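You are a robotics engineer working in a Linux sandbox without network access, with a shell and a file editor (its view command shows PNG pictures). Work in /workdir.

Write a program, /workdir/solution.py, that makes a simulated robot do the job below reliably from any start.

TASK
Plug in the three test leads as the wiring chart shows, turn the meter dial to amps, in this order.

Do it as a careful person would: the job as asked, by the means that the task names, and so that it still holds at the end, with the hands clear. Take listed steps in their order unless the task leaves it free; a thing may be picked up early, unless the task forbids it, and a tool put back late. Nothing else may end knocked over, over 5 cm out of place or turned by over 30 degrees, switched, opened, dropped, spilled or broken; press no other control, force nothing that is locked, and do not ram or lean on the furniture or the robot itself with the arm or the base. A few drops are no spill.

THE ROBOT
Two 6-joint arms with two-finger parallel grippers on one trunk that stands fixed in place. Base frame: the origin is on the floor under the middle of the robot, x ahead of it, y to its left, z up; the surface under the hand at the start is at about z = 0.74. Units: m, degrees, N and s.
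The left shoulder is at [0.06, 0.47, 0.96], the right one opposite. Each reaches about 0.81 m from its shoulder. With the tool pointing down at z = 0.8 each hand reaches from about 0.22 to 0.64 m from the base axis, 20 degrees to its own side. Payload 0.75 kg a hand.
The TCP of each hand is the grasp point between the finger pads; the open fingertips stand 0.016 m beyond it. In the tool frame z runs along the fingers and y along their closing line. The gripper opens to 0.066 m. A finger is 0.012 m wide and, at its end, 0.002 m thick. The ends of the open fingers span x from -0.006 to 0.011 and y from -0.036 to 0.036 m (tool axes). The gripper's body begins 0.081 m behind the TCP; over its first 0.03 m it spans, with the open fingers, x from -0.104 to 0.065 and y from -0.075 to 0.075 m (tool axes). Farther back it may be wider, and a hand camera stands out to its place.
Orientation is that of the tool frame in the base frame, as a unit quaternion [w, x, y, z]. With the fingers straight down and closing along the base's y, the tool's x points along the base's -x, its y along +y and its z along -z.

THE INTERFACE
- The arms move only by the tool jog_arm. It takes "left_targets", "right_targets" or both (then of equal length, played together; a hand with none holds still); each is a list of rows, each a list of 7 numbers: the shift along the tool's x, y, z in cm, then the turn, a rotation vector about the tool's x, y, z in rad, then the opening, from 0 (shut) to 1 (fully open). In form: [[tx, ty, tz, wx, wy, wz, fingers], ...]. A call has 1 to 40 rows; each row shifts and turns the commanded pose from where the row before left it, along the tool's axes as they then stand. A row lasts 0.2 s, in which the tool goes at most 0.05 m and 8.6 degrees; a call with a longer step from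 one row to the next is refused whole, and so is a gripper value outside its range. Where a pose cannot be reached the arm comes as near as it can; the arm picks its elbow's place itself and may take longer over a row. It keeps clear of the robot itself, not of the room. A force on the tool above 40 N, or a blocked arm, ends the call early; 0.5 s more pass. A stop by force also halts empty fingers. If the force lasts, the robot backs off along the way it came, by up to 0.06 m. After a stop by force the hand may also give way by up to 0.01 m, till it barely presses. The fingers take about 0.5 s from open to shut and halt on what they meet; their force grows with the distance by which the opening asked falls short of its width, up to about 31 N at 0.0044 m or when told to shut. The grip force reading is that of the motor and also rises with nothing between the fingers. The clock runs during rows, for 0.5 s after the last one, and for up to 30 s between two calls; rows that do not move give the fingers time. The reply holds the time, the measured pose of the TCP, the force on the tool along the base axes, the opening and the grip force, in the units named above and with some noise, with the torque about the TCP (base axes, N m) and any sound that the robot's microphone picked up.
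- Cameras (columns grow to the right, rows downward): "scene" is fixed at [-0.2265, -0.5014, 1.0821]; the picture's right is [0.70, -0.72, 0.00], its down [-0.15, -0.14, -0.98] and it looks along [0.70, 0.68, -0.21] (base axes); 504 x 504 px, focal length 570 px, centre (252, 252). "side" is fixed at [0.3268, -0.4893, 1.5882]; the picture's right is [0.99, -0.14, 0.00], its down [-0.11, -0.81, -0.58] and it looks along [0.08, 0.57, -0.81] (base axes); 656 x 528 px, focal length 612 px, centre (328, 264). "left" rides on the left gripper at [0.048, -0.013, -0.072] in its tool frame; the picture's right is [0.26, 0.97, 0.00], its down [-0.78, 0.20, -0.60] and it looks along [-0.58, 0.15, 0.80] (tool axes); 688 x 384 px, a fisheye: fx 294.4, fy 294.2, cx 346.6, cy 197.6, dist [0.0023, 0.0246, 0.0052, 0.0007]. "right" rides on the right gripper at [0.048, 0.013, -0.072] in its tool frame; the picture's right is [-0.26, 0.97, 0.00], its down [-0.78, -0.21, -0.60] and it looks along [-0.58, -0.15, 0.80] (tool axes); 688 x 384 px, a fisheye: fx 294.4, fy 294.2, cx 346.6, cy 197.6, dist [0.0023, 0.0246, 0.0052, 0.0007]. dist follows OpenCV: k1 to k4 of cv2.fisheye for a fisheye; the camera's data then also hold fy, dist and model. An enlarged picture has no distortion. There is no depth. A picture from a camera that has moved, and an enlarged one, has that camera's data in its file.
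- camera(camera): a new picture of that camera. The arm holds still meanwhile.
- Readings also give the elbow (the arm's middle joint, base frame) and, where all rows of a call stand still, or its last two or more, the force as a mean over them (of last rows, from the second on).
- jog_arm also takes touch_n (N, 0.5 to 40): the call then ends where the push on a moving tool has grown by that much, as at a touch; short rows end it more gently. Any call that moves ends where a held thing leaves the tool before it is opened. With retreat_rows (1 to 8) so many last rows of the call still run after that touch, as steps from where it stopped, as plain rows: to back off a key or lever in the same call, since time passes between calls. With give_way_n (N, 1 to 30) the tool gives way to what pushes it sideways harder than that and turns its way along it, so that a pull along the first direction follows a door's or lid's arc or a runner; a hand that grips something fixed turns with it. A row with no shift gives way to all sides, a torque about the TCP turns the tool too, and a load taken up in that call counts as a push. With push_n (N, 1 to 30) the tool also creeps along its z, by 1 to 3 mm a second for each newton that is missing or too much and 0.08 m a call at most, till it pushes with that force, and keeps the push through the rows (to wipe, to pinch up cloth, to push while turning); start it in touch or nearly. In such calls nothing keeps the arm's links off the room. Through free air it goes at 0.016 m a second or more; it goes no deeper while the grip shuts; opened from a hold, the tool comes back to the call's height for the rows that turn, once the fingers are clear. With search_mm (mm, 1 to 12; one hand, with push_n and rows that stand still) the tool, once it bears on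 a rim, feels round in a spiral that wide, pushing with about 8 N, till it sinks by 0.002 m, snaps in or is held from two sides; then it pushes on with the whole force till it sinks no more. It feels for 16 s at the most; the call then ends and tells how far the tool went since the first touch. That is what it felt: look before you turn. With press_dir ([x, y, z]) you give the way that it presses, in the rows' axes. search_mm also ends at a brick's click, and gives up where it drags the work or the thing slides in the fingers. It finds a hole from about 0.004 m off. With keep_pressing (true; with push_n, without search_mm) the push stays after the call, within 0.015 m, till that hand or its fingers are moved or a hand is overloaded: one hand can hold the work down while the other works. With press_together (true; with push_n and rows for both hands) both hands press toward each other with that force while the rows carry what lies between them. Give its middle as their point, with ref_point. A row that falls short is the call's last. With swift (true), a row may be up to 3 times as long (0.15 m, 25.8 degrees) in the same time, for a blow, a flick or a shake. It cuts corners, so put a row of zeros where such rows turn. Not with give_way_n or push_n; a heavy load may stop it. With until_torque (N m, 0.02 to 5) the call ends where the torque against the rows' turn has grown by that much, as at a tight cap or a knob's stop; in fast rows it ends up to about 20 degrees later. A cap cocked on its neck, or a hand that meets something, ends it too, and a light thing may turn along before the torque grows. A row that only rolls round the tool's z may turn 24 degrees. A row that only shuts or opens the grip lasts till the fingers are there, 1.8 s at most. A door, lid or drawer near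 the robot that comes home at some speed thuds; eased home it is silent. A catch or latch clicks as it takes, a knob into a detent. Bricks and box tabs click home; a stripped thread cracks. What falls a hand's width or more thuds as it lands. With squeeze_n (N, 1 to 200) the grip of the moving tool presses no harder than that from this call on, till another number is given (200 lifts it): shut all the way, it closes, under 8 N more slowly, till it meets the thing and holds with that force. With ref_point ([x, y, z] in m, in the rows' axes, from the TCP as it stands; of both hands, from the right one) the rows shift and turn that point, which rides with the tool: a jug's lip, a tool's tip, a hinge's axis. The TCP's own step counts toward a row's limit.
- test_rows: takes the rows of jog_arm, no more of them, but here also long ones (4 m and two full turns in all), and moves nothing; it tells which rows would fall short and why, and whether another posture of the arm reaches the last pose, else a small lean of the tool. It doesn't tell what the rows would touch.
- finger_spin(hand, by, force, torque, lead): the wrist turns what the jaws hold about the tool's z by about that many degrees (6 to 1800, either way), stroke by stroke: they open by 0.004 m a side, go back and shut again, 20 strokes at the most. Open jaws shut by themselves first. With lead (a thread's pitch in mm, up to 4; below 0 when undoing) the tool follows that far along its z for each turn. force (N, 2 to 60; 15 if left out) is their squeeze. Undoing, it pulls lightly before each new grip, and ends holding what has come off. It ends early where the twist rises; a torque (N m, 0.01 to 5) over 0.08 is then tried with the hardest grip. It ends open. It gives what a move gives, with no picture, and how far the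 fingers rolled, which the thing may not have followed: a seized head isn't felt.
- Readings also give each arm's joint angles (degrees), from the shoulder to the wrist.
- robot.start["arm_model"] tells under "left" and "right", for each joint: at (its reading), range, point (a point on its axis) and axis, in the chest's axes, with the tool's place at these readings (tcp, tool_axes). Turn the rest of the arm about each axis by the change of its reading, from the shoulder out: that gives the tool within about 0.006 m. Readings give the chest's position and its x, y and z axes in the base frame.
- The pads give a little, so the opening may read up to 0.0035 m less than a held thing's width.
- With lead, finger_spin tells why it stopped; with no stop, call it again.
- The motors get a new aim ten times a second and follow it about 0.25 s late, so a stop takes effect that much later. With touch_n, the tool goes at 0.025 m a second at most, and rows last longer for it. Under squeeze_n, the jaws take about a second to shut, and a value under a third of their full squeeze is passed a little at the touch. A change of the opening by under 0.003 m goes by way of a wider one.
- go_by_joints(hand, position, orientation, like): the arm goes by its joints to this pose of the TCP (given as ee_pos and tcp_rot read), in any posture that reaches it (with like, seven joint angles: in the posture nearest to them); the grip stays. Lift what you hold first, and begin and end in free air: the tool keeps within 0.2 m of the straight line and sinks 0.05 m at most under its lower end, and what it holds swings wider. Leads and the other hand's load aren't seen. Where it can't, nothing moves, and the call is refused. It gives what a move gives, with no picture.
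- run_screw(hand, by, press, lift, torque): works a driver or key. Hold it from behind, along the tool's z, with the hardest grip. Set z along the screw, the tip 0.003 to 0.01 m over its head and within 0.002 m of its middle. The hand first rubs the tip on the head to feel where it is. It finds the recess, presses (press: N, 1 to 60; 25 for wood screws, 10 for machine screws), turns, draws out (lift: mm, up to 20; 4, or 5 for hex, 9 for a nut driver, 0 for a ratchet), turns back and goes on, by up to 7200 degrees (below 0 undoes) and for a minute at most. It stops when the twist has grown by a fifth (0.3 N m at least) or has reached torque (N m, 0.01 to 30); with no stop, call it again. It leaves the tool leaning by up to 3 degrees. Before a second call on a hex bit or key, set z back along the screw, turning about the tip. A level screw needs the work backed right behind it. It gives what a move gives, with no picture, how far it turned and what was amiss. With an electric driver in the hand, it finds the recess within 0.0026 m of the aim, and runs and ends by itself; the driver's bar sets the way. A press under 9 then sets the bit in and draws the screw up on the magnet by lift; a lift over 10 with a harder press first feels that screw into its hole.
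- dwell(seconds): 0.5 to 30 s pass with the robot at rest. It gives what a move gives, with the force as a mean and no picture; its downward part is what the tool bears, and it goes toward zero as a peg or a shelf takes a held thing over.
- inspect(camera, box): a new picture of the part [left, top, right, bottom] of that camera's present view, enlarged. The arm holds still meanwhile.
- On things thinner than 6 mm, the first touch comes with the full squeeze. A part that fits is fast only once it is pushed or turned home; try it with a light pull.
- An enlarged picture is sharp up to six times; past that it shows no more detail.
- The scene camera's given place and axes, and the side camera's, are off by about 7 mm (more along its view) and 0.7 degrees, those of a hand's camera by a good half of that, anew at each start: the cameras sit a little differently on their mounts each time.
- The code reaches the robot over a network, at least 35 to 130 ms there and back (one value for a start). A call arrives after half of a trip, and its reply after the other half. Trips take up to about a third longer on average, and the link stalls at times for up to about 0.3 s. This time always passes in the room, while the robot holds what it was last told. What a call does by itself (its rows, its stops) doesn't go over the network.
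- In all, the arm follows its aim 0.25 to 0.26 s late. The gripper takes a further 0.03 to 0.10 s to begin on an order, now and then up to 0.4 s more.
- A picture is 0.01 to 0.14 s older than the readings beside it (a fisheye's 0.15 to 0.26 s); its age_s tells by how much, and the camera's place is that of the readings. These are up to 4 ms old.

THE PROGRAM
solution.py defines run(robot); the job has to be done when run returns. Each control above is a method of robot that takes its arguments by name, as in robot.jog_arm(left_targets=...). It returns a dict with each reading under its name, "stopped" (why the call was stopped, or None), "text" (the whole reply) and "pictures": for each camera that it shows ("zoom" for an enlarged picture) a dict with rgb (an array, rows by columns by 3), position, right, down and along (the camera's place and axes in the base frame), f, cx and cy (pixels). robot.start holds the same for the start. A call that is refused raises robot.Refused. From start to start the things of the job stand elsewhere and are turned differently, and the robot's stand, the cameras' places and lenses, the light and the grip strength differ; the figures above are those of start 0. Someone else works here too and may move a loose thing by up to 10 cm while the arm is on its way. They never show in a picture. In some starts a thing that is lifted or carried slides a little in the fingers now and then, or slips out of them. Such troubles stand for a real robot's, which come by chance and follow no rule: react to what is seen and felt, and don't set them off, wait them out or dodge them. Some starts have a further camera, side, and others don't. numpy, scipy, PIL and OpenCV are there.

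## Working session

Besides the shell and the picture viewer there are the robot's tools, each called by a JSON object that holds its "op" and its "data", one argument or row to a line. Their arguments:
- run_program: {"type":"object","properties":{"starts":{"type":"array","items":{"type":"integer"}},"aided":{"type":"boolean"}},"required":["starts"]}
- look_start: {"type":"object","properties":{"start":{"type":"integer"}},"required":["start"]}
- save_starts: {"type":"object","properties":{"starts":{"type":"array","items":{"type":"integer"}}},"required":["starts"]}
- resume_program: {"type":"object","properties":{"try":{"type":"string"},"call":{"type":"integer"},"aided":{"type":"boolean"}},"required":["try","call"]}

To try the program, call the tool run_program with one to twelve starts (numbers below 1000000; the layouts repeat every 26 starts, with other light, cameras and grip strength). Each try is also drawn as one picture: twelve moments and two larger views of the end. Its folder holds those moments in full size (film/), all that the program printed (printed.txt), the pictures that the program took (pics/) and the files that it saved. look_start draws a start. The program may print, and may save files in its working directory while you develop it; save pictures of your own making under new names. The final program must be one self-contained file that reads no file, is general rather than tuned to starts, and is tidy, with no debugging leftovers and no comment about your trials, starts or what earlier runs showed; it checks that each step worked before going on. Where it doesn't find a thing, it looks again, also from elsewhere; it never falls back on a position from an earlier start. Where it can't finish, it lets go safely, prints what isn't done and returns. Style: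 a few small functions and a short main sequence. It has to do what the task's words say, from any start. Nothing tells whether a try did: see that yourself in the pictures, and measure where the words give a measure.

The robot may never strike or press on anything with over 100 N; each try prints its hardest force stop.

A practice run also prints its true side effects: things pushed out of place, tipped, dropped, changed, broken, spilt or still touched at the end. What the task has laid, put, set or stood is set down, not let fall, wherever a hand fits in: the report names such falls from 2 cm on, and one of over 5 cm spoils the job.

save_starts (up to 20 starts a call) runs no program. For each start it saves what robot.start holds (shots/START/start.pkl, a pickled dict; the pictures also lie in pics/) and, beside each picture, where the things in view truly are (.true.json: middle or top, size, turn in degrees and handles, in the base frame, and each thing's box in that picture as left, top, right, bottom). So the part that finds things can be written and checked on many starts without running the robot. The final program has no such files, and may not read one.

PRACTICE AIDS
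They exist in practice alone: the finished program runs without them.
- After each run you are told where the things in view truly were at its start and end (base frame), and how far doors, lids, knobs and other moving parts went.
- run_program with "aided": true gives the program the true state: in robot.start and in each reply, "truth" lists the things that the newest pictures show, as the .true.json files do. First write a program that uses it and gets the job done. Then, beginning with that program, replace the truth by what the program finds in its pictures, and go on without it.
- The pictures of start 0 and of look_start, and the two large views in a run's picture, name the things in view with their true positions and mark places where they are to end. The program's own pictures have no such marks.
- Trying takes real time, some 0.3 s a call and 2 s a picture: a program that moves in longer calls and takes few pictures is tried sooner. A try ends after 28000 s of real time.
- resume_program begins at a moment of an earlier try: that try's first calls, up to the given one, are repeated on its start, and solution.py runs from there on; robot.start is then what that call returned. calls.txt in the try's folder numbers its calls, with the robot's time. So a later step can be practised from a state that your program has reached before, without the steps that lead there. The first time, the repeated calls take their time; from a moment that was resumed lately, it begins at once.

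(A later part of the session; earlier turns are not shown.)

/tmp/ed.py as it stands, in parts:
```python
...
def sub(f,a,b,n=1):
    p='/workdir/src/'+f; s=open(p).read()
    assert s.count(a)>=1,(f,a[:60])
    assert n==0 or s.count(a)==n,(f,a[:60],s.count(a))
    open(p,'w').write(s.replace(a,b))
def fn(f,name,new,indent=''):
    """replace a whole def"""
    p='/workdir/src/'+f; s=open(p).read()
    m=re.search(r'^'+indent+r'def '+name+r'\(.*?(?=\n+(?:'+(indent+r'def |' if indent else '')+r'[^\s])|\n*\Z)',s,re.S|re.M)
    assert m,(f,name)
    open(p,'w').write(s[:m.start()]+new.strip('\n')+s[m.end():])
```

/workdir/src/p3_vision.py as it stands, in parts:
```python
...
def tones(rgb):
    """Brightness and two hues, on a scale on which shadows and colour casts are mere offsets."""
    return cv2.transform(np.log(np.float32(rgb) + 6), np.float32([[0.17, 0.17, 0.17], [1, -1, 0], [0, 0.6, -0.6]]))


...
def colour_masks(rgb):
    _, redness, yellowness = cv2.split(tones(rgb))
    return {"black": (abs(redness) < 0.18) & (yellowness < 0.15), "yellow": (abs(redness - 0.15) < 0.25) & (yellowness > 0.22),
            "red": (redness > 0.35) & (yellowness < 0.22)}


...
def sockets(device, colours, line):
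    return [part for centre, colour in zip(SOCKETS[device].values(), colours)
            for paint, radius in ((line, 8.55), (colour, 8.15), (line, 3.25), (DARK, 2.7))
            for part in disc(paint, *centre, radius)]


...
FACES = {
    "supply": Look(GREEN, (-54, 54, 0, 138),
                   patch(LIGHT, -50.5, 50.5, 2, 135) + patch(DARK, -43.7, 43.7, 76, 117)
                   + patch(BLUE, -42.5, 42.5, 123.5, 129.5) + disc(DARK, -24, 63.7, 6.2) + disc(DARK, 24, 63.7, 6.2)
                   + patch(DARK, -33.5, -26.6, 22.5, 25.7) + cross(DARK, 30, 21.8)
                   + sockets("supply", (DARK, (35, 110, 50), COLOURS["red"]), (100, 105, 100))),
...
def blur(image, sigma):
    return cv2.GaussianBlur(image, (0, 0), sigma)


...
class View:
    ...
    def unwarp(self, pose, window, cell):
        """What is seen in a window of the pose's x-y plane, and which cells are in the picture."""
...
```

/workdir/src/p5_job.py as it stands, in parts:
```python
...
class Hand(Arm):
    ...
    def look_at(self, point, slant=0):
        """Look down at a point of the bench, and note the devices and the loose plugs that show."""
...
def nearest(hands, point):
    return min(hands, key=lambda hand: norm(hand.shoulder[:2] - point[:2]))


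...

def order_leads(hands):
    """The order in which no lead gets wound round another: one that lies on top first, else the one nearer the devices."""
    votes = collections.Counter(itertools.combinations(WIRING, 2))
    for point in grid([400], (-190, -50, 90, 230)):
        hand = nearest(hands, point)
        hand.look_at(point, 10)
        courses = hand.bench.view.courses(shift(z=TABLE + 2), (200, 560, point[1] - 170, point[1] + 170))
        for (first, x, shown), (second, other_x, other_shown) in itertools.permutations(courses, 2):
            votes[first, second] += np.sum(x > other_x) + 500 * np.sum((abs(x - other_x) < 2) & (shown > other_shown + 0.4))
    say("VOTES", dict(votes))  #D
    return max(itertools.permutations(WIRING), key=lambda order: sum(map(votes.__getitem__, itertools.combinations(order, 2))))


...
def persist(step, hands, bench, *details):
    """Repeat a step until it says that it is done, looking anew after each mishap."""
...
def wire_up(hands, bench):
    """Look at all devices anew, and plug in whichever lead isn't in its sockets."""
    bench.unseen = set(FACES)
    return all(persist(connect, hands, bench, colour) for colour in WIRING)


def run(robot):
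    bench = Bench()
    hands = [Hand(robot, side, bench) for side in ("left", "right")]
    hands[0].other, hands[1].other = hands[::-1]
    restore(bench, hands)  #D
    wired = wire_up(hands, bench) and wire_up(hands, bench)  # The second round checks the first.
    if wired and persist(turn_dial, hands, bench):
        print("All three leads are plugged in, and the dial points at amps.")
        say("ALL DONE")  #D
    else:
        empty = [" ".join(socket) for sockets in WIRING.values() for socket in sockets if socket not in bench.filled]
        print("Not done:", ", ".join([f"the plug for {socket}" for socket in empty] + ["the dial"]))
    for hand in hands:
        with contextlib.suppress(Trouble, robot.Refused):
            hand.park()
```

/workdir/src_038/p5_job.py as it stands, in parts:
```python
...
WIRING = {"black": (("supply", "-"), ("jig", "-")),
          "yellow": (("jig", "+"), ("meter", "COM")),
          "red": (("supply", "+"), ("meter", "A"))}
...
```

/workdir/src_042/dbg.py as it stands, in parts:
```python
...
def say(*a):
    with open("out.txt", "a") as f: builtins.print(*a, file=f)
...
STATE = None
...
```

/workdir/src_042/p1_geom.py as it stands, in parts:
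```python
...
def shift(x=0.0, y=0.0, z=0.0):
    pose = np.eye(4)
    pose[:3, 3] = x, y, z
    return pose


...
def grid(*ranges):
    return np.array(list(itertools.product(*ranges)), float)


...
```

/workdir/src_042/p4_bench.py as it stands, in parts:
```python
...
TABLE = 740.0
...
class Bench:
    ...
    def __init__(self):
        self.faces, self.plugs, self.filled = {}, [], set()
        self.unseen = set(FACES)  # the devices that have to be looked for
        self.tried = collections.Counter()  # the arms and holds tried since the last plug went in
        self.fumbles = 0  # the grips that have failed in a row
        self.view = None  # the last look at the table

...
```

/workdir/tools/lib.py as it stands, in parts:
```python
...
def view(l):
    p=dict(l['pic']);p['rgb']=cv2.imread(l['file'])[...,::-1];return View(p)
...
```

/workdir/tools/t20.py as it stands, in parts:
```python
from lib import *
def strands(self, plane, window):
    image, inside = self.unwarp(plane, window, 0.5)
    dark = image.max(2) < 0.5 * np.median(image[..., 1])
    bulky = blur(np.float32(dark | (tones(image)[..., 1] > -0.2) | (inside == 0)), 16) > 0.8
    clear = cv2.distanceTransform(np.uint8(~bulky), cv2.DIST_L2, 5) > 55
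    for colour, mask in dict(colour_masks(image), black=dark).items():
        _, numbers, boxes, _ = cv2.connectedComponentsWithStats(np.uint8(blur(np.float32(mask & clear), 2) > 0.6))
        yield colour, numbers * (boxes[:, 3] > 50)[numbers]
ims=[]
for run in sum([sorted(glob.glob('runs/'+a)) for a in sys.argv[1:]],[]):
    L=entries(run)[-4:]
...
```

View /workdir/v/o.png

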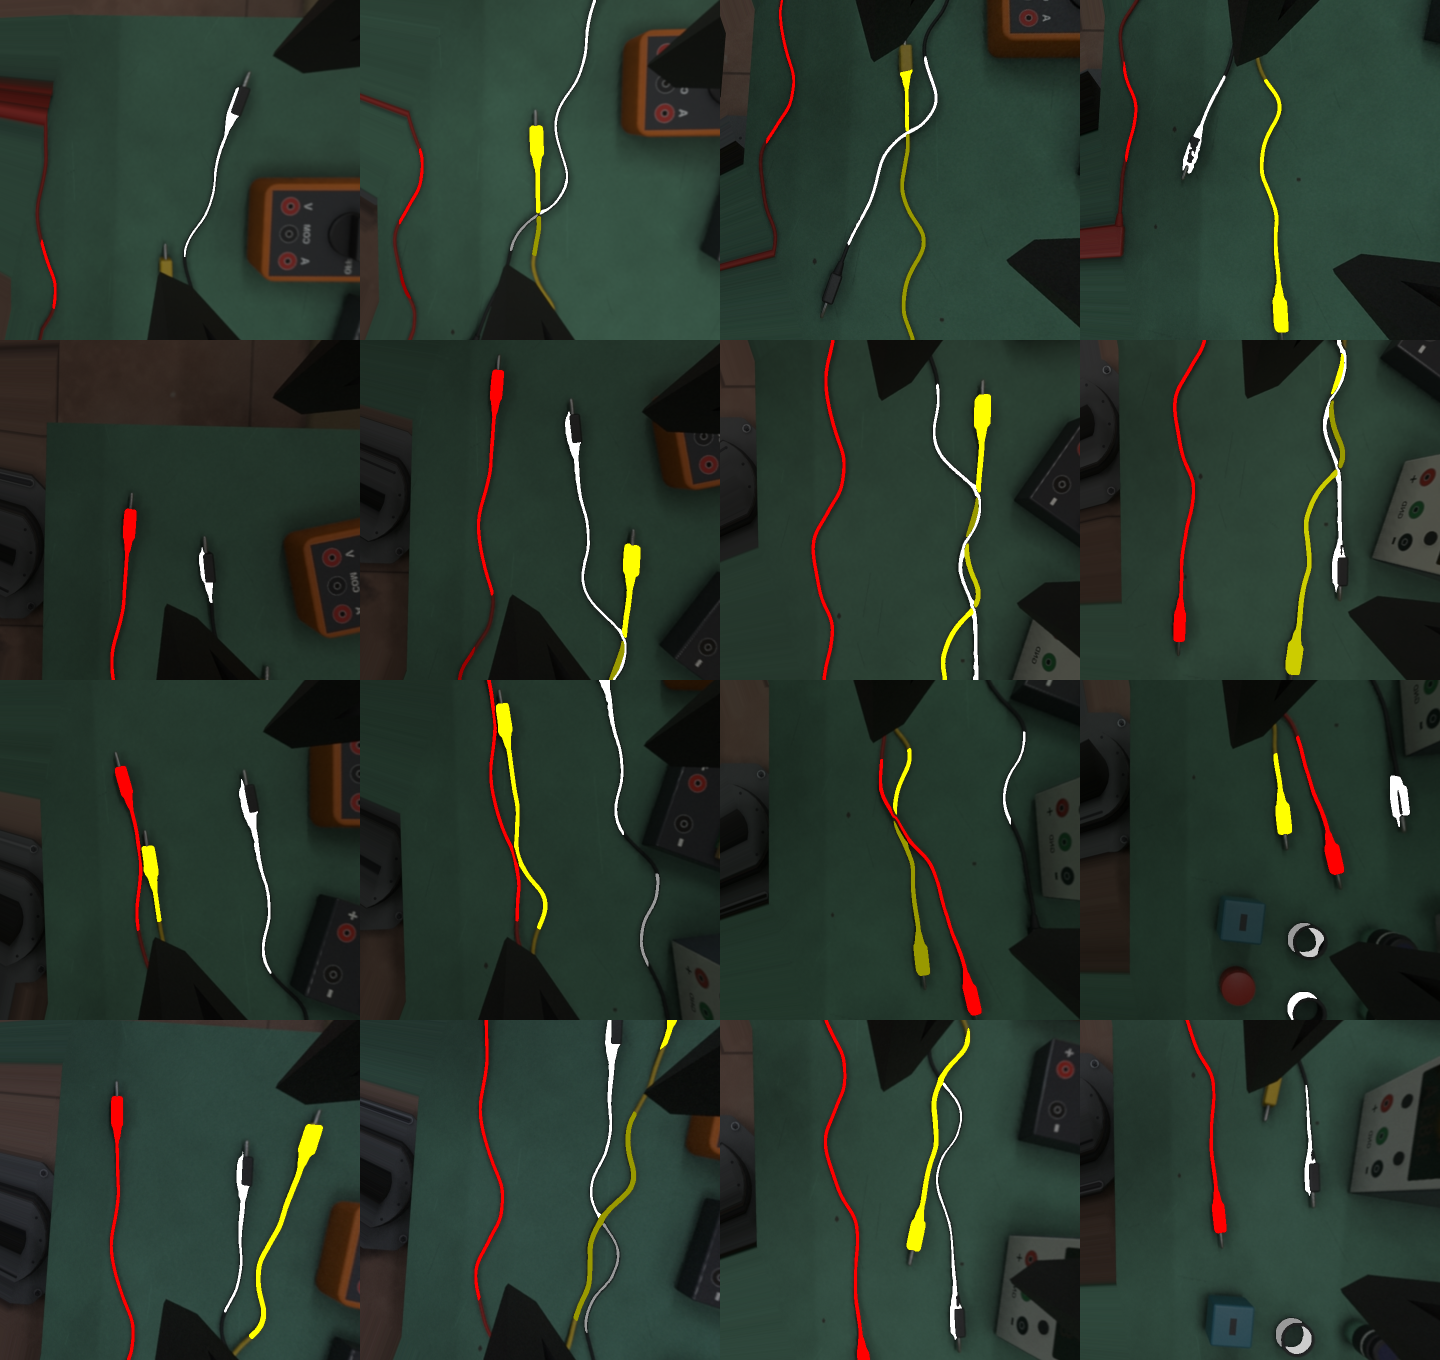

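```bash
cd /workdir && cp tools/ed.py /tmp/ed.py && cat /tmp/ed.py && cat > /tmp/e1.py <<'EOF'
from ed import *
fn('src/p3_vision.py','courses','''    def strands(self, plane, window):
        """For each lead, a map of the plane in which the unbroken stretches that it has on the mat are numbered."""
        image, inside = self.unwarp(plane, window, 0.5)
        dark = image.max(2) < 0.5 * np.median(image[..., 1])
        bulky = blur(np.float32(dark | (tones(image)[..., 1] > -0.2) | (inside == 0)), 16) > 0.8
        clear = cv2.distanceTransform(np.uint8(~bulky), cv2.DIST_L2, 5) > 55
        for colour, mask in dict(colour_masks(image), black=dark).items():
            _, numbers, sizes, _ = cv2.connectedComponentsWithStats(np.uint8(blur(np.float32(mask & clear), 2) > 0.6))
            yield colour, numbers * (sizes[:, cv2.CC_STAT_HEIGHT] > 50)[numbers]
''',4)
fn('src/p5_job.py','order_leads','''def order_leads(hands, bench):
    """Choose an order that winds no lead round another: one that lies on top first, else the one nearer the devices."""
    votes = collections.Counter()
    for point in grid([400], (-190, -50, 90, 230)):
        nearest(hands, point).look_at(point, 10)
        strands = bench.view.strands(shift(z=TABLE + 2), (200, 560, point[1] - 170, point[1] + 170))
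        for (first, own), (second, other) in itertools.permutations(strands, 2):
            nearer = other.any(1) & (np.argmax(own > 0, 1) > np.argmax(other > 0, 1))
            touched = set(other[blur(np.float32(own > 0), 3) > 0.05]) - {0}  # A lead on top cuts the other in two.
            votes[first, second] += nearer.sum() + 800 * len(touched)
    bench.order = max(itertools.permutations(WIRING), key=lambda order: sum(votes[pair] for pair in itertools.combinations(order, 2)))
    say("VOTES", bench.order, {a[0] + b[0]: int(v) for (a, b), v in votes.items()})  #D
    return True
''',0)
sub('src/p5_job.py','''    """Look at all devices anew, and plug in whichever lead isn't in its sockets."""
    bench.unseen = set(FACES)
    return all(persist(connect, hands, bench, colour) for colour in WIRING)
''','''    """Plug in the leads; then look at all devices anew, and put back any plug that has come out."""
    for _ in range(2):
        if not all(persist(connect, hands, bench, colour) for colour in bench.order):
            return False
        bench.unseen = set(FACES)
    return True
''') if 0 else None
sub('src/p4_bench.py','''        self.tried = collections''','''        self.order = tuple(WIRING)  # in which the leads are plugged in
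        self.tried = collections''')
EOF
python3 /tmp/e1.py; for r in 042_start132 038_start106 043_start132; do sh tools/short.sh $r | cut -c1-170 | grep -v "^LOOK" | head -50; done
```

```text
import re,sys
def sub(f,a,b,n=1):
    p='/workdir/src/'+f; s=open(p).read()
    assert s.count(a)>=1,(f,a[:60])
    assert n==0 or s.count(a)==n,(f,a[:60],s.count(a))
    open(p,'w').write(s.replace(a,b))
def fn(f,name,new,indent=''):
    """replace a whole def"""
    p='/workdir/src/'+f; s=open(p).read()
    m=re.search(r'^'+indent+r'def '+name+r'\(.*?(?=\n+(?:'+(indent+r'def |' if indent else '')+r'[^\s])|\n*\Z)',s,re.S|re.M)
    assert m,(f,name)
    open(p,'w').write(s[:m.start()]+new.strip('\n')+s[m.end():])
== /workdir/runs/042_start132
PICK black 302 184 743|109 left for supply - [40. 0. 0. 0.]
SHIFT black 426 -172 735|-90 right to 315 49 757|-150 [-26. 0. 0. 0.]
PICK black 318 69 748|-176 left for jig - [40. 0. 12. 0.]
PITCH 11 [0.54 0.32 0.54 0.55]
touch [-1.9 1. -0.2] on face [-0. 0.8 -3.1]
touch [ 0.2 2. -2.6] on face [ 0. 2.1 -2.3]
 REGRIP 9.6 10.8 [ 9.9 0.2 -0.6] [ 0 -2 0] s [0 0 0] F [ 0 -6 6]
SHIFT yellow 387 346 745|88 left to 382 -100 757|-46 [29. 0. 0. 0.]
PICK yellow 376 -83 744|-102 left for meter COM [40. 7. 0. 0.]
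PITCH 18 [0.65 0.37 0.72 0.71]
PITCH 12 [0.55 0.31 0.62 0.63]
TROUBLE #205 the fingers dont hold what they should
SHIFT yellow 373 -62 747|-88 right to 341 -22 756|-103 [-4. 0. 0. 0.]
PICK yellow 356 -51 741|-104 left for meter COM [40. -7. 0. 0.]
SHIFT yellow 416 -132 744|-110 right to 365 -174 757|99 [ 18. 0. 180. 0.]
PICK yellow 377 -180 745|-94 right for jig + [40. 0. 12. 0.]
PICK red 251 309 746|91 left for supply + [40. 7. 24. 0.]
PICK red 259 -246 737|-114 right for meter A [40. 0. 0. 0.]
touch [ 0.9 -1.7 1.2] on face [ 0. -1.9 2.8]
dial 0.62 moved [ 7.2 -24.2 -14.9] [-1.2 -2.7 0.6] angle 0
dial 0.63 moved [-1.7 -0.6 0.6] [0.1 0. 0.4] angle 0
dial 0.65 moved [ 0.6 -0.6 -0.2] [-0.3 -1.4 -0.2] angle 126
dial 0.62 moved [ 0.1 2.8 -0.2] [-0.3 0.9 -0. ] angle 126
dial 0.69 moved [-4.3 -0.1 -0.3] [ 0.3 0.2 -2. ] angle 135
ALL DONE
END t 760.8 rt 906
== /workdir/runs/038_start106
PICK black 302 185 741|109 left for supply - [40. 0. 0.]
SHIFT black 427 -172 738|-90 right to 315 49 757|-150 [-26. 0. 0.]
PICK black 318 67 744|-176 left for jig - [40. 0. 24.]
SHIFT yellow 388 345 747|87 left to 382 -100 757|-47 [29. 0. 0.]
PICK yellow 378 -79 742|-95 left for meter COM [40. -7. 0.]
PITCH 18 [0.58 0.43 0.62 0.64]
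PITCH 19 [0.57 0.45 0.63 0.63]
PITCH 19 [0.58 0.46 0.61 0.6]
SHIFT yellow 377 -70 745|-170 right to 318 -79 756|129 [-4. 0. 0.]
PICK yellow 312 -103 751|156 right for jig + [ 40. 0. -24.]
PICK red 253 -276 738|-85 right for meter A [ 40. -7. -24.]
PICK red 229 246 741|97 left for supply + [40. 14. 24.]
dial 0.67 moved [ 8.9 -22.7 -13.9] [-1. -3.1 0.9] angle 0
dial 0.66 moved [-1.3 -0.5 1.6] [0. 0.4 0.4] angle 0
dial 0.69 moved [-0.8 0.4 -0.6] [-0.3 -0.2 -0.6] angle 129
TROUBLE #367 the dials pointer doesnt show
TROUBLE #379 the dials pointer doesnt show
TROUBLE #391 the dials pointer doesnt show
TROUBLE #403 the dials pointer doesnt show
TROUBLE #415 the dials pointer doesnt show
TROUBLE #427 the dials pointer doesnt show
TROUBLE #439 the dials pointer doesnt show
TROUBLE #451 the dials pointer doesnt show
TROUBLE #463 the dials pointer doesnt show
END t 907.5 rt 1100
== /workdir/runs/043_start132
PICK yellow 376 -82 745|-91 right for meter COM [33. 14. 24. 0.]
PICK yellow 378 198 741|92 left for jig + [40. 0. 0. 0.]
PICK black 351 186 734|127 left for supply - [40. 0. 0. 0.]
PICK black 427 -181 740|-86 right for jig - [40. 14. 24. 0.]
PICK red 250 309 741|91 left for supply + [40. 7. 24. 0.]
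PICK red 245 -226 746|-117 right for meter A [ 40. 0. -12. 0.]
dial 0.66 moved [ 2.4 -24.2 -14.8] [-1.4 -2.7 0.6] angle 0
dial 0.63 moved [-0.9 0.1 1.1] [0.1 0.2 0.2] angle 0
dial 0.69 moved [-2.6 1.8 0.5] [ 0. 0. -1.3] angle 129
dial 0.63 moved [-1.1 0.6 -0.3] [-0. 0.1 0.2] angle 129
dial 0.68 moved [-1.1 0.4 -0.7] [-0. -0.3 -1.2] angle 135
ALL DONE
END t 441.4 rt 443Traceback (most recent call last):
  File "/tmp/e1.py", line 2, in <module>
    fn('src/p3_vision.py','courses','''    def strands(self, plane, window):
    ~~^^^^^^^^^^^^^^^^^^^^^^^^^^^^^^^^^^^^^^^^^^^^^^^^^^^^^^^^^^^^^^^^^^^^^^
            """For each lead, a map of the plane in which the unbroken stretches that it has on the mat are numbered."""
            ^^^^^^^^^^^^^^^^^^^^^^^^^^^^^^^^^^^^^^^^^^^^^^^^^^^^^^^^^^^^^^^^^^^^^^^^^^^^^^^^^^^^^^^^^^^^^^^^^^^^^^^^^^^^
    ...<6 lines>...
                yield colour, numbers * (sizes[:, cv2.CC_STAT_HEIGHT] > 50)[numbers]
                ^^^^^^^^^^^^^^^^^^^^^^^^^^^^^^^^^^^^^^^^^^^^^^^^^^^^^^^^^^^^^^^^^^^^
    ''',4)
    ^^^^^^
  File "/tmp/ed.py", line 9, in fn
    p='/workdir/src/'+f; s=open(p).read()
                           ~~~~^^^
FileNotFoundError: [Errno 2] No such file or directory: '/workdir/src/src/p3_vision.py'
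```

```bash
cd /workdir && sed -i "s#'src/#'#; s#^''',4)#''','    ')#; s#^''',0)#''')#" /tmp/e1.py && cat >> /tmp/e1.py <<'EOF'
sub('p5_job.py','''    """Look at all devices anew, and plug in whichever lead isn't in its sockets."""
    bench.unseen = set(FACES)
    return all(persist(connect, hands, bench, colour) for colour in WIRING)
''','''    """Plug in whichever lead isn't in its sockets; after that, all devices have to be looked at anew."""
    wired = all(persist(connect, hands, bench, colour) for colour in bench.order)
    bench.unseen = set(FACES)
    return wired
''')
sub('p5_job.py','''    wired = wire_up(hands, bench) and wire_up(hands, bench)  # The second round checks the first.
''','''    if not STATE:  #D
        pass  #D
    surveyed = persist(order_leads, hands, bench)
    wired = surveyed and wire_up(hands, bench) and wire_up(hands, bench)  # The second round checks the first.
''')
EOF
python3 /tmp/e1.py; tail -32 src/p5_job.py
```

```text
            bench.unseen = set(FACES)
            for hand in hands:
                with contextlib.suppress(*mishaps):
                    let_go(hand)
    return False


def wire_up(hands, bench):
    """Plug in whichever lead isn't in its sockets; after that, all devices have to be looked at anew."""
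    wired = all(persist(connect, hands, bench, colour) for colour in bench.order)
    bench.unseen = set(FACES)
    return wired


def run(robot):
    bench = Bench()
    hands = [Hand(robot, side, bench) for side in ("left", "right")]
    hands[0].other, hands[1].other = hands[::-1]
    restore(bench, hands)  #D
    if not STATE:  #D
        pass  #D
    surveyed = persist(order_leads, hands, bench)
    wired = surveyed and wire_up(hands, bench) and wire_up(hands, bench)  # The second round checks the first.
    if wired and persist(turn_dial, hands, bench):
        print("All three leads are plugged in, and the dial points at amps.")
        say("ALL DONE")  #D
    else:
        empty = [" ".join(socket) for sockets in WIRING.values() for socket in sockets if socket not in bench.filled]
        print("Not done:", ", ".join([f"the plug for {socket}" for socket in empty] + ["the dial"]))
    for hand in hands:
        with contextlib.suppress(Trouble, robot.Refused):
            hand.park()
```

```bash
cd /workdir && cat > /tmp/e2.py <<'EOF'
from ed import *
sub('p5_job.py','''    if not STATE:  #D
        pass  #D
''','')
sub('p5_job.py','''    votes = collections.Counter()
''','''    votes = collections.Counter()
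    if STATE: return True  #D
''')
EOF
python3 /tmp/e2.py; sh tools/build.sh
```

```text
(no output)
```

{"op": "run_program", "data": {
  "starts": [184,207,206,200,187,189,191,196]
}}

```text
start 184: the program ran to its end; ended at 1303 s after 595 calls; force stops 5, the hardest at 40 N; side effects: meter on the floor; yellow plug a on the floor; yellow plug b on the floor; picture: runs/045_start184/film.png
truly, at the start (base frame, m): red test lead middle [0.229, 0.015, 0.743]; red banana plug middle [0.223, 0.277, 0.746], turned -83.0 degrees; red banana plug middle [0.234, -0.247, 0.746], turned -105.0 degrees; yellow test lead middle [0.37, 0.143, 0.743]; yellow banana plug middle [0.383, 0.34, 0.746], turned -75.0 degrees; yellow banana plug middle [0.359, -0.053, 0.746], turned -155.0 degrees; black test lead middle [0.368, -0.02, 0.743]; black banana plug middle [0.294, 0.185, 0.746], turned -153.0 degrees; black banana plug middle [0.423, -0.23, 0.746], turned 24.0 degrees; meter dial middle [0.521, -0.107, 0.782], turned to 0.0 degrees (shut 0.0, open 135.0); teal microscope camera middle [0.303, 0.398, 0.759], turned -84.0 degrees; test jig middle [0.597, 0.026, 0.759], turned -77.0 degrees; orange multimeter middle [0.533, -0.107, 0.758], turned -91.0 degrees; bench supply middle [0.656, 0.251, 0.81], turned -63.0 degrees; rubber eye cup middle [0.372, 0.422, 0.747], turned -90.0 degrees; eyepiece middle [0.438, 0.422, 0.764], turned -90.0 degrees
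truly, at the end (base frame, m): red test lead middle [0.228, 0.014, 0.743]; red banana plug middle [0.223, 0.277, 0.746], turned -94.0 degrees; red banana plug middle [0.228, -0.248, 0.746], turned -147.0 degrees; yellow test lead middle [0.478, -0.45, 0.006]; yellow banana plug middle [0.674, -0.446, 0.006], turned -97.0 degrees; yellow banana plug middle [0.307, -0.533, 0.008], turned -136.0 degrees; black test lead middle [0.469, 0.078, 0.799]; black banana plug middle [0.55, 0.232, 0.782], turned -50.0 degrees; black banana plug middle [0.383, 0.017, 0.781], turned 136.0 degrees; meter dial middle [0.273, -0.401, 0.042], turned to 0.3 degrees (shut 0.0, open 135.0); teal microscope camera middle [0.303, 0.398, 0.759], turned -84.0 degrees; red column knob middle [0.303, 0.467, 0.748], turned -90.0 degrees; rubber eye cup middle [0.372, 0.422, 0.747], turned -90.0 degrees; short spacer middle [0.303, 0.535, 0.751], turned -97.0 degrees; eyepiece middle [0.438, 0.422, 0.764], turned -90.0 degrees; rubber eye cup middle [0.372, 0.492, 0.747], turned -90.0 degrees
truly, parts that move: meter dial turns from 0 (shut) to 135 (open) degrees: 0 at the start, 0 to 5.7 on the way, 0.3 at the end
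Trying again: the black plug isn't where it was seen
Trying again: the yellow plug can't be reached as it lies
Trying again: the right arm stopped early
Trying again: the right arm stopped early
Trying again: the right arm stopped early
Trying again: the right arm stopped early
Trying again: the right arm stopped early
Trying again: a device wasn't found

start 207: the program ran to its end; ended at 576 s after 359 calls; force stops 0; side effects: none; picture: runs/045_start207/film.png
truly, at the start (base frame, m): red test lead middle [0.372, -0.007, 0.743]; red banana plug middle [0.449, 0.244, 0.746], turned 155.0 degrees; red banana plug middle [0.329, -0.266, 0.746], turned 126.0 degrees; yellow test lead middle [0.375, 0.009, 0.743]; yellow banana plug middle [0.398, 0.205, 0.746], turned -79.0 degrees; yellow banana plug middle [0.351, -0.186, 0.746], turned -110.0 degrees; black test lead middle [0.482, -0.028, 0.743]; black banana plug middle [0.513, 0.187, 0.746], turned -85.0 degrees; black banana plug middle [0.453, -0.243, 0.746], turned -120.0 degrees; meter dial middle [0.596, -0.254, 0.782], turned to 0.0 degrees (shut 0.0, open 135.0); bench supply middle [0.603, 0.082, 0.81], turned -95.0 degrees; teal microscope camera middle [0.353, 0.298, 0.759], turned -84.0 degrees; test jig middle [0.557, -0.079, 0.759], turned -68.0 degrees; rubber eye cup middle [0.422, 0.322, 0.747], turned -90.0 degrees; eyepiece middle [0.488, 0.322, 0.764], turned -90.0 degrees; red column knob middle [0.353, 0.367, 0.748], turned -90.0 degrees
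truly, at the end (base frame, m): red test lead middle [0.485, -0.081, 0.777]; red banana plug middle [0.498, 0.061, 0.782], turned 83.0 degrees; red banana plug middle [0.541, -0.227, 0.79], turned 87.0 degrees; yellow test lead middle [0.557, -0.184, 0.822]; yellow banana plug middle [0.526, -0.112, 0.784], turned 12.0 degrees; yellow banana plug middle [0.542, -0.253, 0.79], turned -88.0 degrees; black test lead middle [0.462, 0.031, 0.781]; black banana plug middle [0.503, 0.121, 0.782], turned 82.0 degrees; black banana plug middle [0.511, -0.075, 0.781], turned -179.0 degrees; meter dial middle [0.598, -0.251, 0.782], turned to 134.4 degrees (shut 0.0, open 135.0); short spacer middle [0.353, 0.436, 0.751], turned -97.0 degrees; red column knob middle [0.353, 0.367, 0.748], turned -90.0 degrees; teal microscope camera middle [0.353, 0.298, 0.759], turned -84.0 degrees; long spacer middle [0.353, 0.506, 0.76], turned -85.0 degrees; camera adapter middle [0.422, 0.472, 0.761], turned -90.0 degrees; rubber eye cup middle [0.422, 0.392, 0.747], turned -90.0 degrees
truly, parts that move: meter dial turns from 0 (shut) to 135 (open) degrees: 0 at the start, 0 to 135 on the way, 134.4 at the end
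All three leads are plugged in, and the dial points at amps.

start 206: the program ran to its end; ended at 515 s after 310 calls; force stops 0; side effects: none; picture: runs/045_start206/film.png
truly, at the start (base frame, m): red test lead middle [0.326, -0.006, 0.743]; red banana plug middle [0.348, 0.254, 0.746], turned -89.0 degrees; red banana plug middle [0.304, -0.268, 0.746], turned -111.0 degrees; yellow test lead middle [0.448, -0.062, 0.744]; yellow banana plug middle [0.403, 0.129, 0.746], turned -164.0 degrees; yellow banana plug middle [0.495, -0.254, 0.746], turned -29.0 degrees; black test lead middle [0.438, -0.001, 0.743]; black banana plug middle [0.443, 0.216, 0.746], turned -76.0 degrees; black banana plug middle [0.434, -0.218, 0.746], turned -111.0 degrees; meter dial middle [0.596, -0.139, 0.782], turned to 0.0 degrees (shut 0.0, open 135.0); bench supply middle [0.58, 0.195, 0.81], turned -80.0 degrees; test jig middle [0.582, 0.0, 0.759], turned -76.0 degrees; teal microscope camera middle [0.353, 0.348, 0.759], turned -84.0 degrees; orange multimeter middle [0.608, -0.137, 0.758], turned -82.0 degrees; rubber eye cup middle [0.422, 0.372, 0.747], turned -90.0 degrees; eyepiece middle [0.488, 0.372, 0.764], turned -90.0 degrees
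truly, at the end (base frame, m): red test lead middle [0.47, 0.009, 0.775]; red banana plug middle [0.483, 0.147, 0.782], turned -65.0 degrees; red banana plug middle [0.537, -0.12, 0.789], turned 149.0 degrees; yellow test lead middle [0.571, -0.091, 0.888]; yellow banana plug middle [0.546, -0.029, 0.781], turned 5.0 degrees; yellow banana plug middle [0.541, -0.146, 0.789], turned 158.0 degrees; black test lead middle [0.464, 0.103, 0.783]; black banana plug middle [0.473, 0.207, 0.782], turned 98.0 degrees; black banana plug middle [0.537, 0.009, 0.781], turned -159.0 degrees; meter dial middle [0.596, -0.139, 0.782], turned to 135.0 degrees (shut 0.0, open 135.0); teal microscope camera middle [0.353, 0.348, 0.759], turned -84.0 degrees; red column knob middle [0.353, 0.417, 0.748], turned -90.0 degrees; short spacer middle [0.353, 0.486, 0.751], turned -97.0 degrees; long spacer middle [0.353, 0.556, 0.76], turned -85.0 degrees; rubber eye cup middle [0.422, 0.372, 0.747], turned -90.0 degrees; rubber eye cup middle [0.422, 0.442, 0.747], turned -90.0 degrees
truly, parts that move: meter dial turns from 0 (shut) to 135 (open) degrees: 0 at the start, 0 to 135 on the way, 135 at the end
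All three leads are plugged in, and the dial points at amps.

start 200: the program ran to its end; ended at 543 s after 331 calls; force stops 0; side effects: ms camera tipped; ms camera was pushed out of place; picture: runs/045_start200/film.png
truly, at the start (base frame, m): red test lead middle [0.26, 0.068, 0.743]; red banana plug middle [0.254, 0.329, 0.746], turned -83.0 degrees; red banana plug middle [0.265, -0.194, 0.746], turned -105.0 degrees; yellow test lead middle [0.391, 0.06, 0.744]; yellow banana plug middle [0.347, 0.252, 0.746], turned -133.0 degrees; yellow banana plug middle [0.441, -0.131, 0.746], turned -9.0 degrees; black test lead middle [0.416, 0.037, 0.743]; black banana plug middle [0.477, 0.245, 0.746], turned -89.0 degrees; black banana plug middle [0.357, -0.172, 0.746], turned -127.0 degrees; meter dial middle [0.554, -0.189, 0.782], turned to 0.0 degrees (shut 0.0, open 135.0); orange multimeter middle [0.566, -0.189, 0.758], turned -92.0 degrees; test jig middle [0.581, -0.049, 0.759], turned -112.0 degrees; teal microscope camera middle [0.303, 0.348, 0.759], turned -84.0 degrees
truly, at the end (base frame, m): red test lead middle [0.491, -0.013, 0.781]; red banana plug middle [0.574, 0.131, 0.782], turned -68.0 degrees; red banana plug middle [0.501, -0.159, 0.79], turned 149.0 degrees; yellow test lead middle [0.542, -0.122, 0.888]; yellow banana plug middle [0.535, -0.051, 0.781], turned -17.0 degrees; yellow banana plug middle [0.5, -0.185, 0.79], turned -94.0 degrees; black test lead middle [0.536, 0.076, 0.779]; black banana plug middle [0.564, 0.19, 0.782], turned 98.0 degrees; black banana plug middle [0.55, -0.015, 0.781], turned 157.0 degrees; meter dial middle [0.556, -0.187, 0.782], turned to 133.6 degrees (shut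 0.0, open 135.0); teal microscope camera middle [0.288, 0.352, 0.759], turned -33.0 degrees; red column knob middle [0.303, 0.417, 0.748], turned -90.0 degrees; short spacer middle [0.303, 0.486, 0.751], turned -97.0 degrees; rubber eye cup middle [0.372, 0.372, 0.747], turned -90.0 degrees; rubber eye cup middle [0.372, 0.442, 0.747], turned -90.0 degrees; long spacer middle [0.303, 0.556, 0.76], turned -85.0 degrees
truly, parts that move: meter dial turns from 0 (shut) to 135 (open) degrees: 0 at the start, 0 to 135 on the way, 133.6 at the end
All three leads are plugged in, and the dial points at amps.

start 187: the program ran to its end; ended at 578 s after 342 calls; force stops 0; side effects: none; picture: runs/045_start187/film.png
truly, at the start (base frame, m): red test lead middle [0.305, 0.002, 0.743]; red banana plug middle [0.305, 0.263, 0.746], turned -85.0 degrees; red banana plug middle [0.304, -0.261, 0.746], turned -106.0 degrees; yellow test lead middle [0.475, -0.123, 0.743]; yellow banana plug middle [0.474, 0.075, 0.746], turned 19.0 degrees; yellow banana plug middle [0.493, -0.318, 0.746], turned 150.0 degrees; black test lead middle [0.439, -0.135, 0.743]; black banana plug middle [0.425, 0.082, 0.746], turned -73.0 degrees; black banana plug middle [0.454, -0.351, 0.746], turned -108.0 degrees; meter dial middle [0.557, -0.192, 0.782], turned to 0.0 degrees (shut 0.0, open 135.0); bench supply middle [0.619, 0.101, 0.81], turned -116.0 degrees; teal microscope camera middle [0.353, 0.298, 0.759], turned -84.0 degrees; test jig middle [0.63, -0.052, 0.759], turned -88.0 degrees; orange multimeter middle [0.569, -0.192, 0.758], turned -90.0 degrees; rubber eye cup middle [0.422, 0.322, 0.747], turned -90.0 degrees; eyepiece middle [0.488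, 0.322, 0.764], turned -90.0 degrees
truly, at the end (base frame, m): red test lead middle [0.461, -0.003, 0.781]; red banana plug middle [0.513, 0.119, 0.782], turned 63.0 degrees; red banana plug middle [0.502, -0.165, 0.789], turned 160.0 degrees; yellow test lead middle [0.592, -0.155, 0.813]; yellow banana plug middle [0.589, -0.073, 0.781], turned 3.0 degrees; yellow banana plug middle [0.502, -0.191, 0.789], turned 179.0 degrees; black test lead middle [0.521, 0.083, 0.782]; black banana plug middle [0.539, 0.173, 0.782], turned 63.0 degrees; black banana plug middle [0.587, -0.033, 0.781], turned -173.0 degrees; meter dial middle [0.558, -0.191, 0.782], turned to 134.4 degrees (shut 0.0, open 135.0); short spacer middle [0.353, 0.435, 0.751], turned -97.0 degrees; red column knob middle [0.353, 0.367, 0.748], turned -90.0 degrees; teal microscope camera middle [0.353, 0.298, 0.759], turned -84.0 degrees; long spacer middle [0.353, 0.505, 0.76], turned -85.0 degrees; camera adapter middle [0.422, 0.472, 0.761], turned -90.0 degrees; rubber eye cup middle [0.422, 0.392, 0.747], turned -90.0 degrees
truly, parts that move: meter dial turns from 0 (shut) to 135 (open) degrees: 0 at the start, 0 to 135 on the way, 134.4 at the end
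All three leads are plugged in, and the dial points at amps.

start 189: the program ran to its end; ended at 602 s after 411 calls; force stops 0; side effects: none; picture: runs/045_start189/film.png
truly, at the start (base frame, m): red test lead middle [0.316, 0.098, 0.743]; red banana plug middle [0.303, 0.359, 0.746], turned -82.0 degrees; red banana plug middle [0.328, -0.164, 0.746], turned -103.0 degrees; yellow test lead middle [0.449, 0.2, 0.743]; yellow banana plug middle [0.418, 0.394, 0.746], turned -61.0 degrees; yellow banana plug middle [0.468, 0.004, 0.746], turned -85.0 degrees; black test lead middle [0.443, 0.09, 0.744]; black banana plug middle [0.464, 0.305, 0.746], turned -63.0 degrees; black banana plug middle [0.406, -0.123, 0.746], turned 178.0 degrees; meter dial middle [0.567, -0.128, 0.782], turned to 0.0 degrees (shut 0.0, open 135.0); orange multimeter middle [0.578, -0.131, 0.758], turned -103.0 degrees; bench supply middle [0.597, 0.271, 0.81], turned -72.0 degrees; test jig middle [0.578, 0.089, 0.759], turned -55.0 degrees; teal microscope camera middle [0.353, 0.448, 0.759], turned -84.0 degrees; rubber eye cup middle [0.422, 0.472, 0.747], turned -90.0 degrees; eyepiece middle [0.488, 0.472, 0.764], turned -90.0 degrees
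truly, at the end (base frame, m): red test lead middle [0.468, 0.053, 0.777]; red banana plug middle [0.513, 0.206, 0.782], turned -73.0 degrees; red banana plug middle [0.522, -0.085, 0.789], turned 156.0 degrees; yellow test lead middle [0.527, 0.009, 0.802]; yellow banana plug middle [0.555, 0.049, 0.781], turned -2.0 degrees; yellow banana plug middle [0.515, -0.11, 0.789], turned -103.0 degrees; black test lead middle [0.473, 0.135, 0.78]; black banana plug middle [0.492, 0.262, 0.782], turned 108.0 degrees; black banana plug middle [0.532, 0.081, 0.781], turned -166.0 degrees; meter dial middle [0.569, -0.124, 0.782], turned to 133.6 degrees (shut 0.0, open 135.0); teal microscope camera middle [0.353, 0.448, 0.759], turned -84.0 degrees; red column knob middle [0.353, 0.517, 0.748], turned -90.0 degrees; rubber eye cup middle [0.422, 0.472, 0.747], turned -90.0 degrees; short spacer middle [0.353, 0.585, 0.751], turned -97.0 degrees; rubber eye cup middle [0.422, 0.542, 0.747], turned -90.0 degrees; eyepiece middle [0.488, 0.472, 0.764], turned -90.0 degrees
truly, parts that move: meter dial turns from 0 (shut) to 135 (open) degrees: 0 at the start, 0 to 135 on the way, 133.6 at the end
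All three leads are plugged in, and the dial points at amps.

start 191: the program ran to its end; ended at 562 s after 360 calls; force stops 0; side effects: none; picture: runs/045_start191/film.png
truly, at the start (base frame, m): red test lead middle [0.329, 0.057, 0.743]; red banana plug middle [0.298, 0.317, 0.746], turned -140.0 degrees; red banana plug middle [0.368, -0.203, 0.746], turned -35.0 degrees; yellow test lead middle [0.353, 0.043, 0.744]; yellow banana plug middle [0.369, 0.239, 0.746], turned -43.0 degrees; yellow banana plug middle [0.324, -0.152, 0.746], turned -136.0 degrees; black test lead middle [0.389, 0.094, 0.743]; black banana plug middle [0.406, 0.31, 0.746], turned -83.0 degrees; black banana plug middle [0.373, -0.122, 0.746], turned -116.0 degrees; meter dial middle [0.536, -0.131, 0.782], turned to 0.0 degrees (shut 0.0, open 135.0); bench supply middle [0.56, 0.243, 0.81], turned -59.0 degrees; teal microscope camera middle [0.303, 0.398, 0.759], turned -84.0 degrees; test jig middle [0.573, 0.038, 0.759], turned -63.0 degrees; eyepiece middle [0.438, 0.422, 0.764], turned -90.0 degrees; rubber eye cup middle [0.372, 0.422, 0.747], turned -90.0 degrees; orange multimeter middle [0.547, -0.134, 0.758], turned -103.0 degrees
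truly, at the end (base frame, m): red test lead middle [0.427, 0.032, 0.774]; red banana plug middle [0.487, 0.164, 0.782], turned -31.0 degrees; red banana plug middle [0.488, -0.091, 0.789], turned 153.0 degrees; yellow test lead middle [0.559, -0.043, 0.834]; yellow banana plug middle [0.544, 0.001, 0.781], turned 16.0 degrees; yellow banana plug middle [0.482, -0.117, 0.789], turned 167.0 degrees; black test lead middle [0.463, 0.11, 0.78]; black banana plug middle [0.457, 0.215, 0.782], turned -49.0 degrees; black banana plug middle [0.527, 0.037, 0.781], turned 176.0 degrees; meter dial middle [0.537, -0.13, 0.782], turned to 134.0 degrees (shut 0.0, open 135.0); teal microscope camera middle [0.303, 0.398, 0.759], turned -84.0 degrees; red column knob middle [0.303, 0.467, 0.748], turned -90.0 degrees; rubber eye cup middle [0.372, 0.422, 0.747], turned -90.0 degrees; short spacer middle [0.303, 0.536, 0.751], turned -97.0 degrees; rubber eye cup middle [0.372, 0.492, 0.747], turned -90.0 degrees; eyepiece middle [0.438, 0.422, 0.764], turned -90.0 degrees
truly, parts that move: meter dial turns from 0 (shut) to 135 (open) degrees: 0 at the start, 0 to 135 on the way, 134 at the end
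All three leads are plugged in, and the dial points at amps.

start 196: the program ran to its end; ended at 583 s after 335 calls; force stops 0; side effects: none; picture: runs/045_start196/film.png
truly, at the start (base frame, m): red test lead middle [0.286, 0.112, 0.743]; red banana plug middle [0.255, 0.372, 0.746], turned -56.0 degrees; red banana plug middle [0.318, -0.148, 0.746], turned -110.0 degrees; yellow test lead middle [0.286, 0.052, 0.745]; yellow banana plug middle [0.314, 0.241, 0.746], turned -62.0 degrees; yellow banana plug middle [0.265, -0.14, 0.746], turned -104.0 degrees; black test lead middle [0.462, 0.203, 0.743]; black banana plug middle [0.51, 0.415, 0.746], turned -89.0 degrees; black banana plug middle [0.416, -0.009, 0.746], turned -125.0 degrees; meter dial middle [0.54, -0.069, 0.782], turned to 0.0 degrees (shut 0.0, open 135.0); bench supply middle [0.579, 0.278, 0.81], turned -96.0 degrees; orange multimeter middle [0.552, -0.072, 0.758], turned -105.0 degrees; test jig middle [0.522, 0.11, 0.759], turned -81.0 degrees; teal microscope camera middle [0.303, 0.498, 0.759], turned -84.0 degrees; eyepiece middle [0.438, 0.522, 0.764], turned -90.0 degrees; rubber eye cup middle [0.372, 0.522, 0.747], turned -90.0 degrees
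truly, at the end (base frame, m): red test lead middle [0.44, 0.12, 0.787]; red banana plug middle [0.473, 0.258, 0.782], turned 82.0 degrees; red banana plug middle [0.498, -0.023, 0.789], turned 162.0 degrees; yellow test lead middle [0.513, 0.002, 0.883]; yellow banana plug middle [0.483, 0.083, 0.781], turned 10.0 degrees; yellow banana plug middle [0.49, -0.048, 0.789], turned 74.0 degrees; black test lead middle [0.426, 0.233, 0.783]; black banana plug middle [0.479, 0.318, 0.782], turned 84.0 degrees; black banana plug middle [0.477, 0.123, 0.782], turned -175.0 degrees; meter dial middle [0.544, -0.064, 0.782], turned to 133.8 degrees (shut 0.0, open 135.0); teal microscope camera middle [0.303, 0.498, 0.759], turned -84.0 degrees; rubber eye cup middle [0.372, 0.522, 0.747], turned -90.0 degrees; red column knob middle [0.303, 0.567, 0.748], turned -90.0 degrees; eyepiece middle [0.438, 0.522, 0.764], turned -90.0 degrees; rubber eye cup middle [0.372, 0.592, 0.747], turned -90.0 degrees; short spacer middle [0.303, 0.635, 0.751], turned -97.0 degrees
truly, parts that move: meter dial turns from 0 (shut) to 135 (open) degrees: 0 at the start, 0 to 135 on the way, 133.8 at the end
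All three leads are plugged in, and the dial points at amps.
```

```bash
cd /workdir && cat tools/short.sh tools/seq.sh; grep -h VOTES runs/045*/out.txt; grep -n "PICK\|SHIFT\|TROUBLE\|EVENT\|RESULT\|INSERT\|^lead\|^width" runs/045_start184/out.txt | cut -c1-230 | head -70; sh tools/short.sh 045_start200 | cut -c1-150 | grep -v ^dial
```

```text
for d in /workdir/runs/$1*; do echo "== $d"; grep "^PICK\|^SHIFT\|^TROUBLE\|^LOW\|^PITCH\|^  REGRIP\|^CRASH\|^END\|^ALL\|^touch\|^dial\|False\|^EVENT.*stopped\|^EVENT.*thud\|Error" $d/out.txt | sed "s/[(),']//g; s/  */ /g" | cut -c1-130; done
# usage: seq.sh RUN FROM TO : the log between two calls, without the moves
awk -v a=$2 -v b=$3 '/^   #/{n=substr($1,2)+0} n>=a&&n<=b' /workdir/runs/$1*/out.txt | grep -v "^   #[0-9]* [lr]\|^   lag\|^   faces\|^MARK${4:+\|$4}" | sed "s/  */ /g" | cut -c1-170
VOTES ('black', 'yellow', 'red') {'by': 3483, 'br': 560, 'yb': 2170, 'yr': 522, 'rb': 69, 'ry': 0}
VOTES ('yellow', 'black', 'red') {'by': 0, 'br': 1212, 'yb': 745, 'yr': 920, 'rb': 0, 'ry': 0}
VOTES ('black', 'yellow', 'red') {'by': 6007, 'br': 1283, 'yb': 3826, 'yr': 1182, 'rb': 0, 'ry': 0}
VOTES ('black', 'yellow', 'red') {'by': 2698, 'br': 1162, 'yb': 2400, 'yr': 2357, 'rb': 0, 'ry': 1132}
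VOTES ('black', 'yellow', 'red') {'by': 866, 'br': 615, 'yb': 0, 'yr': 5063, 'rb': 0, 'ry': 3473}
VOTES ('yellow', 'black', 'red') {'by': 2416, 'br': 687, 'yb': 2761, 'yr': 682, 'rb': 0, 'ry': 0}
VOTES ('yellow', 'black', 'red') {'by': 2134, 'br': 2485, 'yb': 3001, 'yr': 1323, 'rb': 851, 'ry': 0}
VOTES ('black', 'red', 'yellow') {'by': 829, 'br': 977, 'yb': 0, 'yr': 3148, 'rb': 0, 'ry': 3693}
51:PICK black (321 213 738|107) left for ('supply', '-') [40.  0.  0.  0.]
83:width 10.8
89:INSERT ('supply', '-') left bearing [12. 90.] [ 41.  43.  91. -63.  48. -65.]
155:EVENT #70  ['heard: snap']
158:RESULT ('supply', '-') True
178:SHIFT black (422 -171 740|-91) right to (315 -2 757|-136) [-26.   0.   0.   0.]
203:width 11.2
228:PICK black (323 -30 739|-142) left for ('jig', '-') [40.  0. 12.  0.]
235:TROUBLE #106 the black plug isn't where it was seen
265:SHIFT black (321 -31 736|-142) right to (318 36 756|-142) [-4.  0.  0.  0.]
292:width 10.8
323:PICK black (331 66 743|-145) left for ('jig', '-') [40.  0.  0.  0.]
355:width 10.8
361:INSERT ('jig', '-') left bearing [   8. -110.] [ 51.  53.  67. -63.  38.  90.]
477:EVENT #225  ['heard: snap']
480:RESULT ('jig', '-') True
497:SHIFT yellow (387 346 745|88) left to (382 -100 757|-46) [29.  0.  0.  0.]
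524:width 11.2
556:PICK yellow (375 -80 743|-101) left for ('meter', 'COM') [40.  0.  0.  0.]
569:TROUBLE #267 the yellow plug can't be reached as it lies
600:SHIFT yellow (363 -58 743|-102) right to (316 -97 756|-102) [-4.  0.  0.  0.]
627:width 10.8
658:PICK yellow (323 -123 741|-117) right for ('meter', 'COM') [26.  0.  0.  0.]
688:width 11.2
694:INSERT ('meter', 'COM') right bearing [ 10. -90.] [ 57.  41. 101. -95.  48. 136.]
729:EVENT #343  ['heard: snap']
732:RESULT ('meter', 'COM') True
744:PICK yellow (316 -151 748|-136) right for ('jig', '+') [40.  0. 12.  0.]
776:width 11.2
782:INSERT ('jig', '+') right bearing [  6. -90.] [ 51.  57.  60. -56.  32.  77.]
819:EVENT #386  ['heard: snap']
822:RESULT ('jig', '+') True
829:EVENT #391 stopped in row 4 (right hand): the force on the tool passed its limit at 40 N (the readings are from after the stop); the commanded pose is now the measured one []
830:TROUBLE #391 the right arm stopped early
834:EVENT #394 stopped in row 4 (right hand): the force on the tool passed its limit at 40 N (the readings are from after the stop); the commanded pose is now the measured one []
837:EVENT #396 stopped in row 5 (right hand): the force on the tool passed its limit at 40 N (the readings are from after the stop); the commanded pose is now the measured one []
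838:TROUBLE #396 the right arm stopped early
842:EVENT #399 stopped in row 4 (right hand): the force on the tool passed its limit at 40 N (the readings are from after the stop); the commanded pose is now the measured one []
845:EVENT #401 stopped in row 5 (right hand): the force on the tool passed its limit at 40 N (the readings are from after the stop); the commanded pose is now the measured one []
846:TROUBLE #401 the right arm stopped early
850:EVENT #404 stopped in row 6 (right hand): the arm was blocked; the commanded pose is now the measured one []
853:EVENT #406 stopped in row 6 (right hand): the arm was blocked; the commanded pose is now the measured one []
854:TROUBLE #406 the right arm stopped early
858:EVENT #409 stopped in row 6 (right hand): the arm was blocked; the commanded pose is now the measured one []
861:EVENT #411 stopped in row 6 (right hand): the arm was blocked; the commanded pose is now the measured one ['heard: pop']
862:TROUBLE #411 the right arm stopped early
1035:EVENT #478  ['heard: pop, thud']
1072:EVENT #492  ['heard: thud, thud, thud']
1117:TROUBLE #508 a device wasn't found
== /workdir/runs/045_start200
PICK yellow 348 260 744|107 left for jig + [40. 0. 0. 0.]
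PICK yellow 423 -118 749|172 right for meter COM [ 26. 0. -12. 0.]
PICK black 479 250 742|76 left for supply - [40. 0. 0. 0.]
SHIFT black 363 -165 740|-105 right to 290 130 757|89 [29. 0. 0. 0.]
PICK black 273 164 744|91 left for jig - [40. 0. 12. 0.]
PICK red 234 336 746|93 left for supply + [40. 14. 24. 0.]
PICK red 263 -164 742|-92 right for meter A [ 40. 0. -24. 0.]
ALL DONE
END t 543.4 rt 553
```

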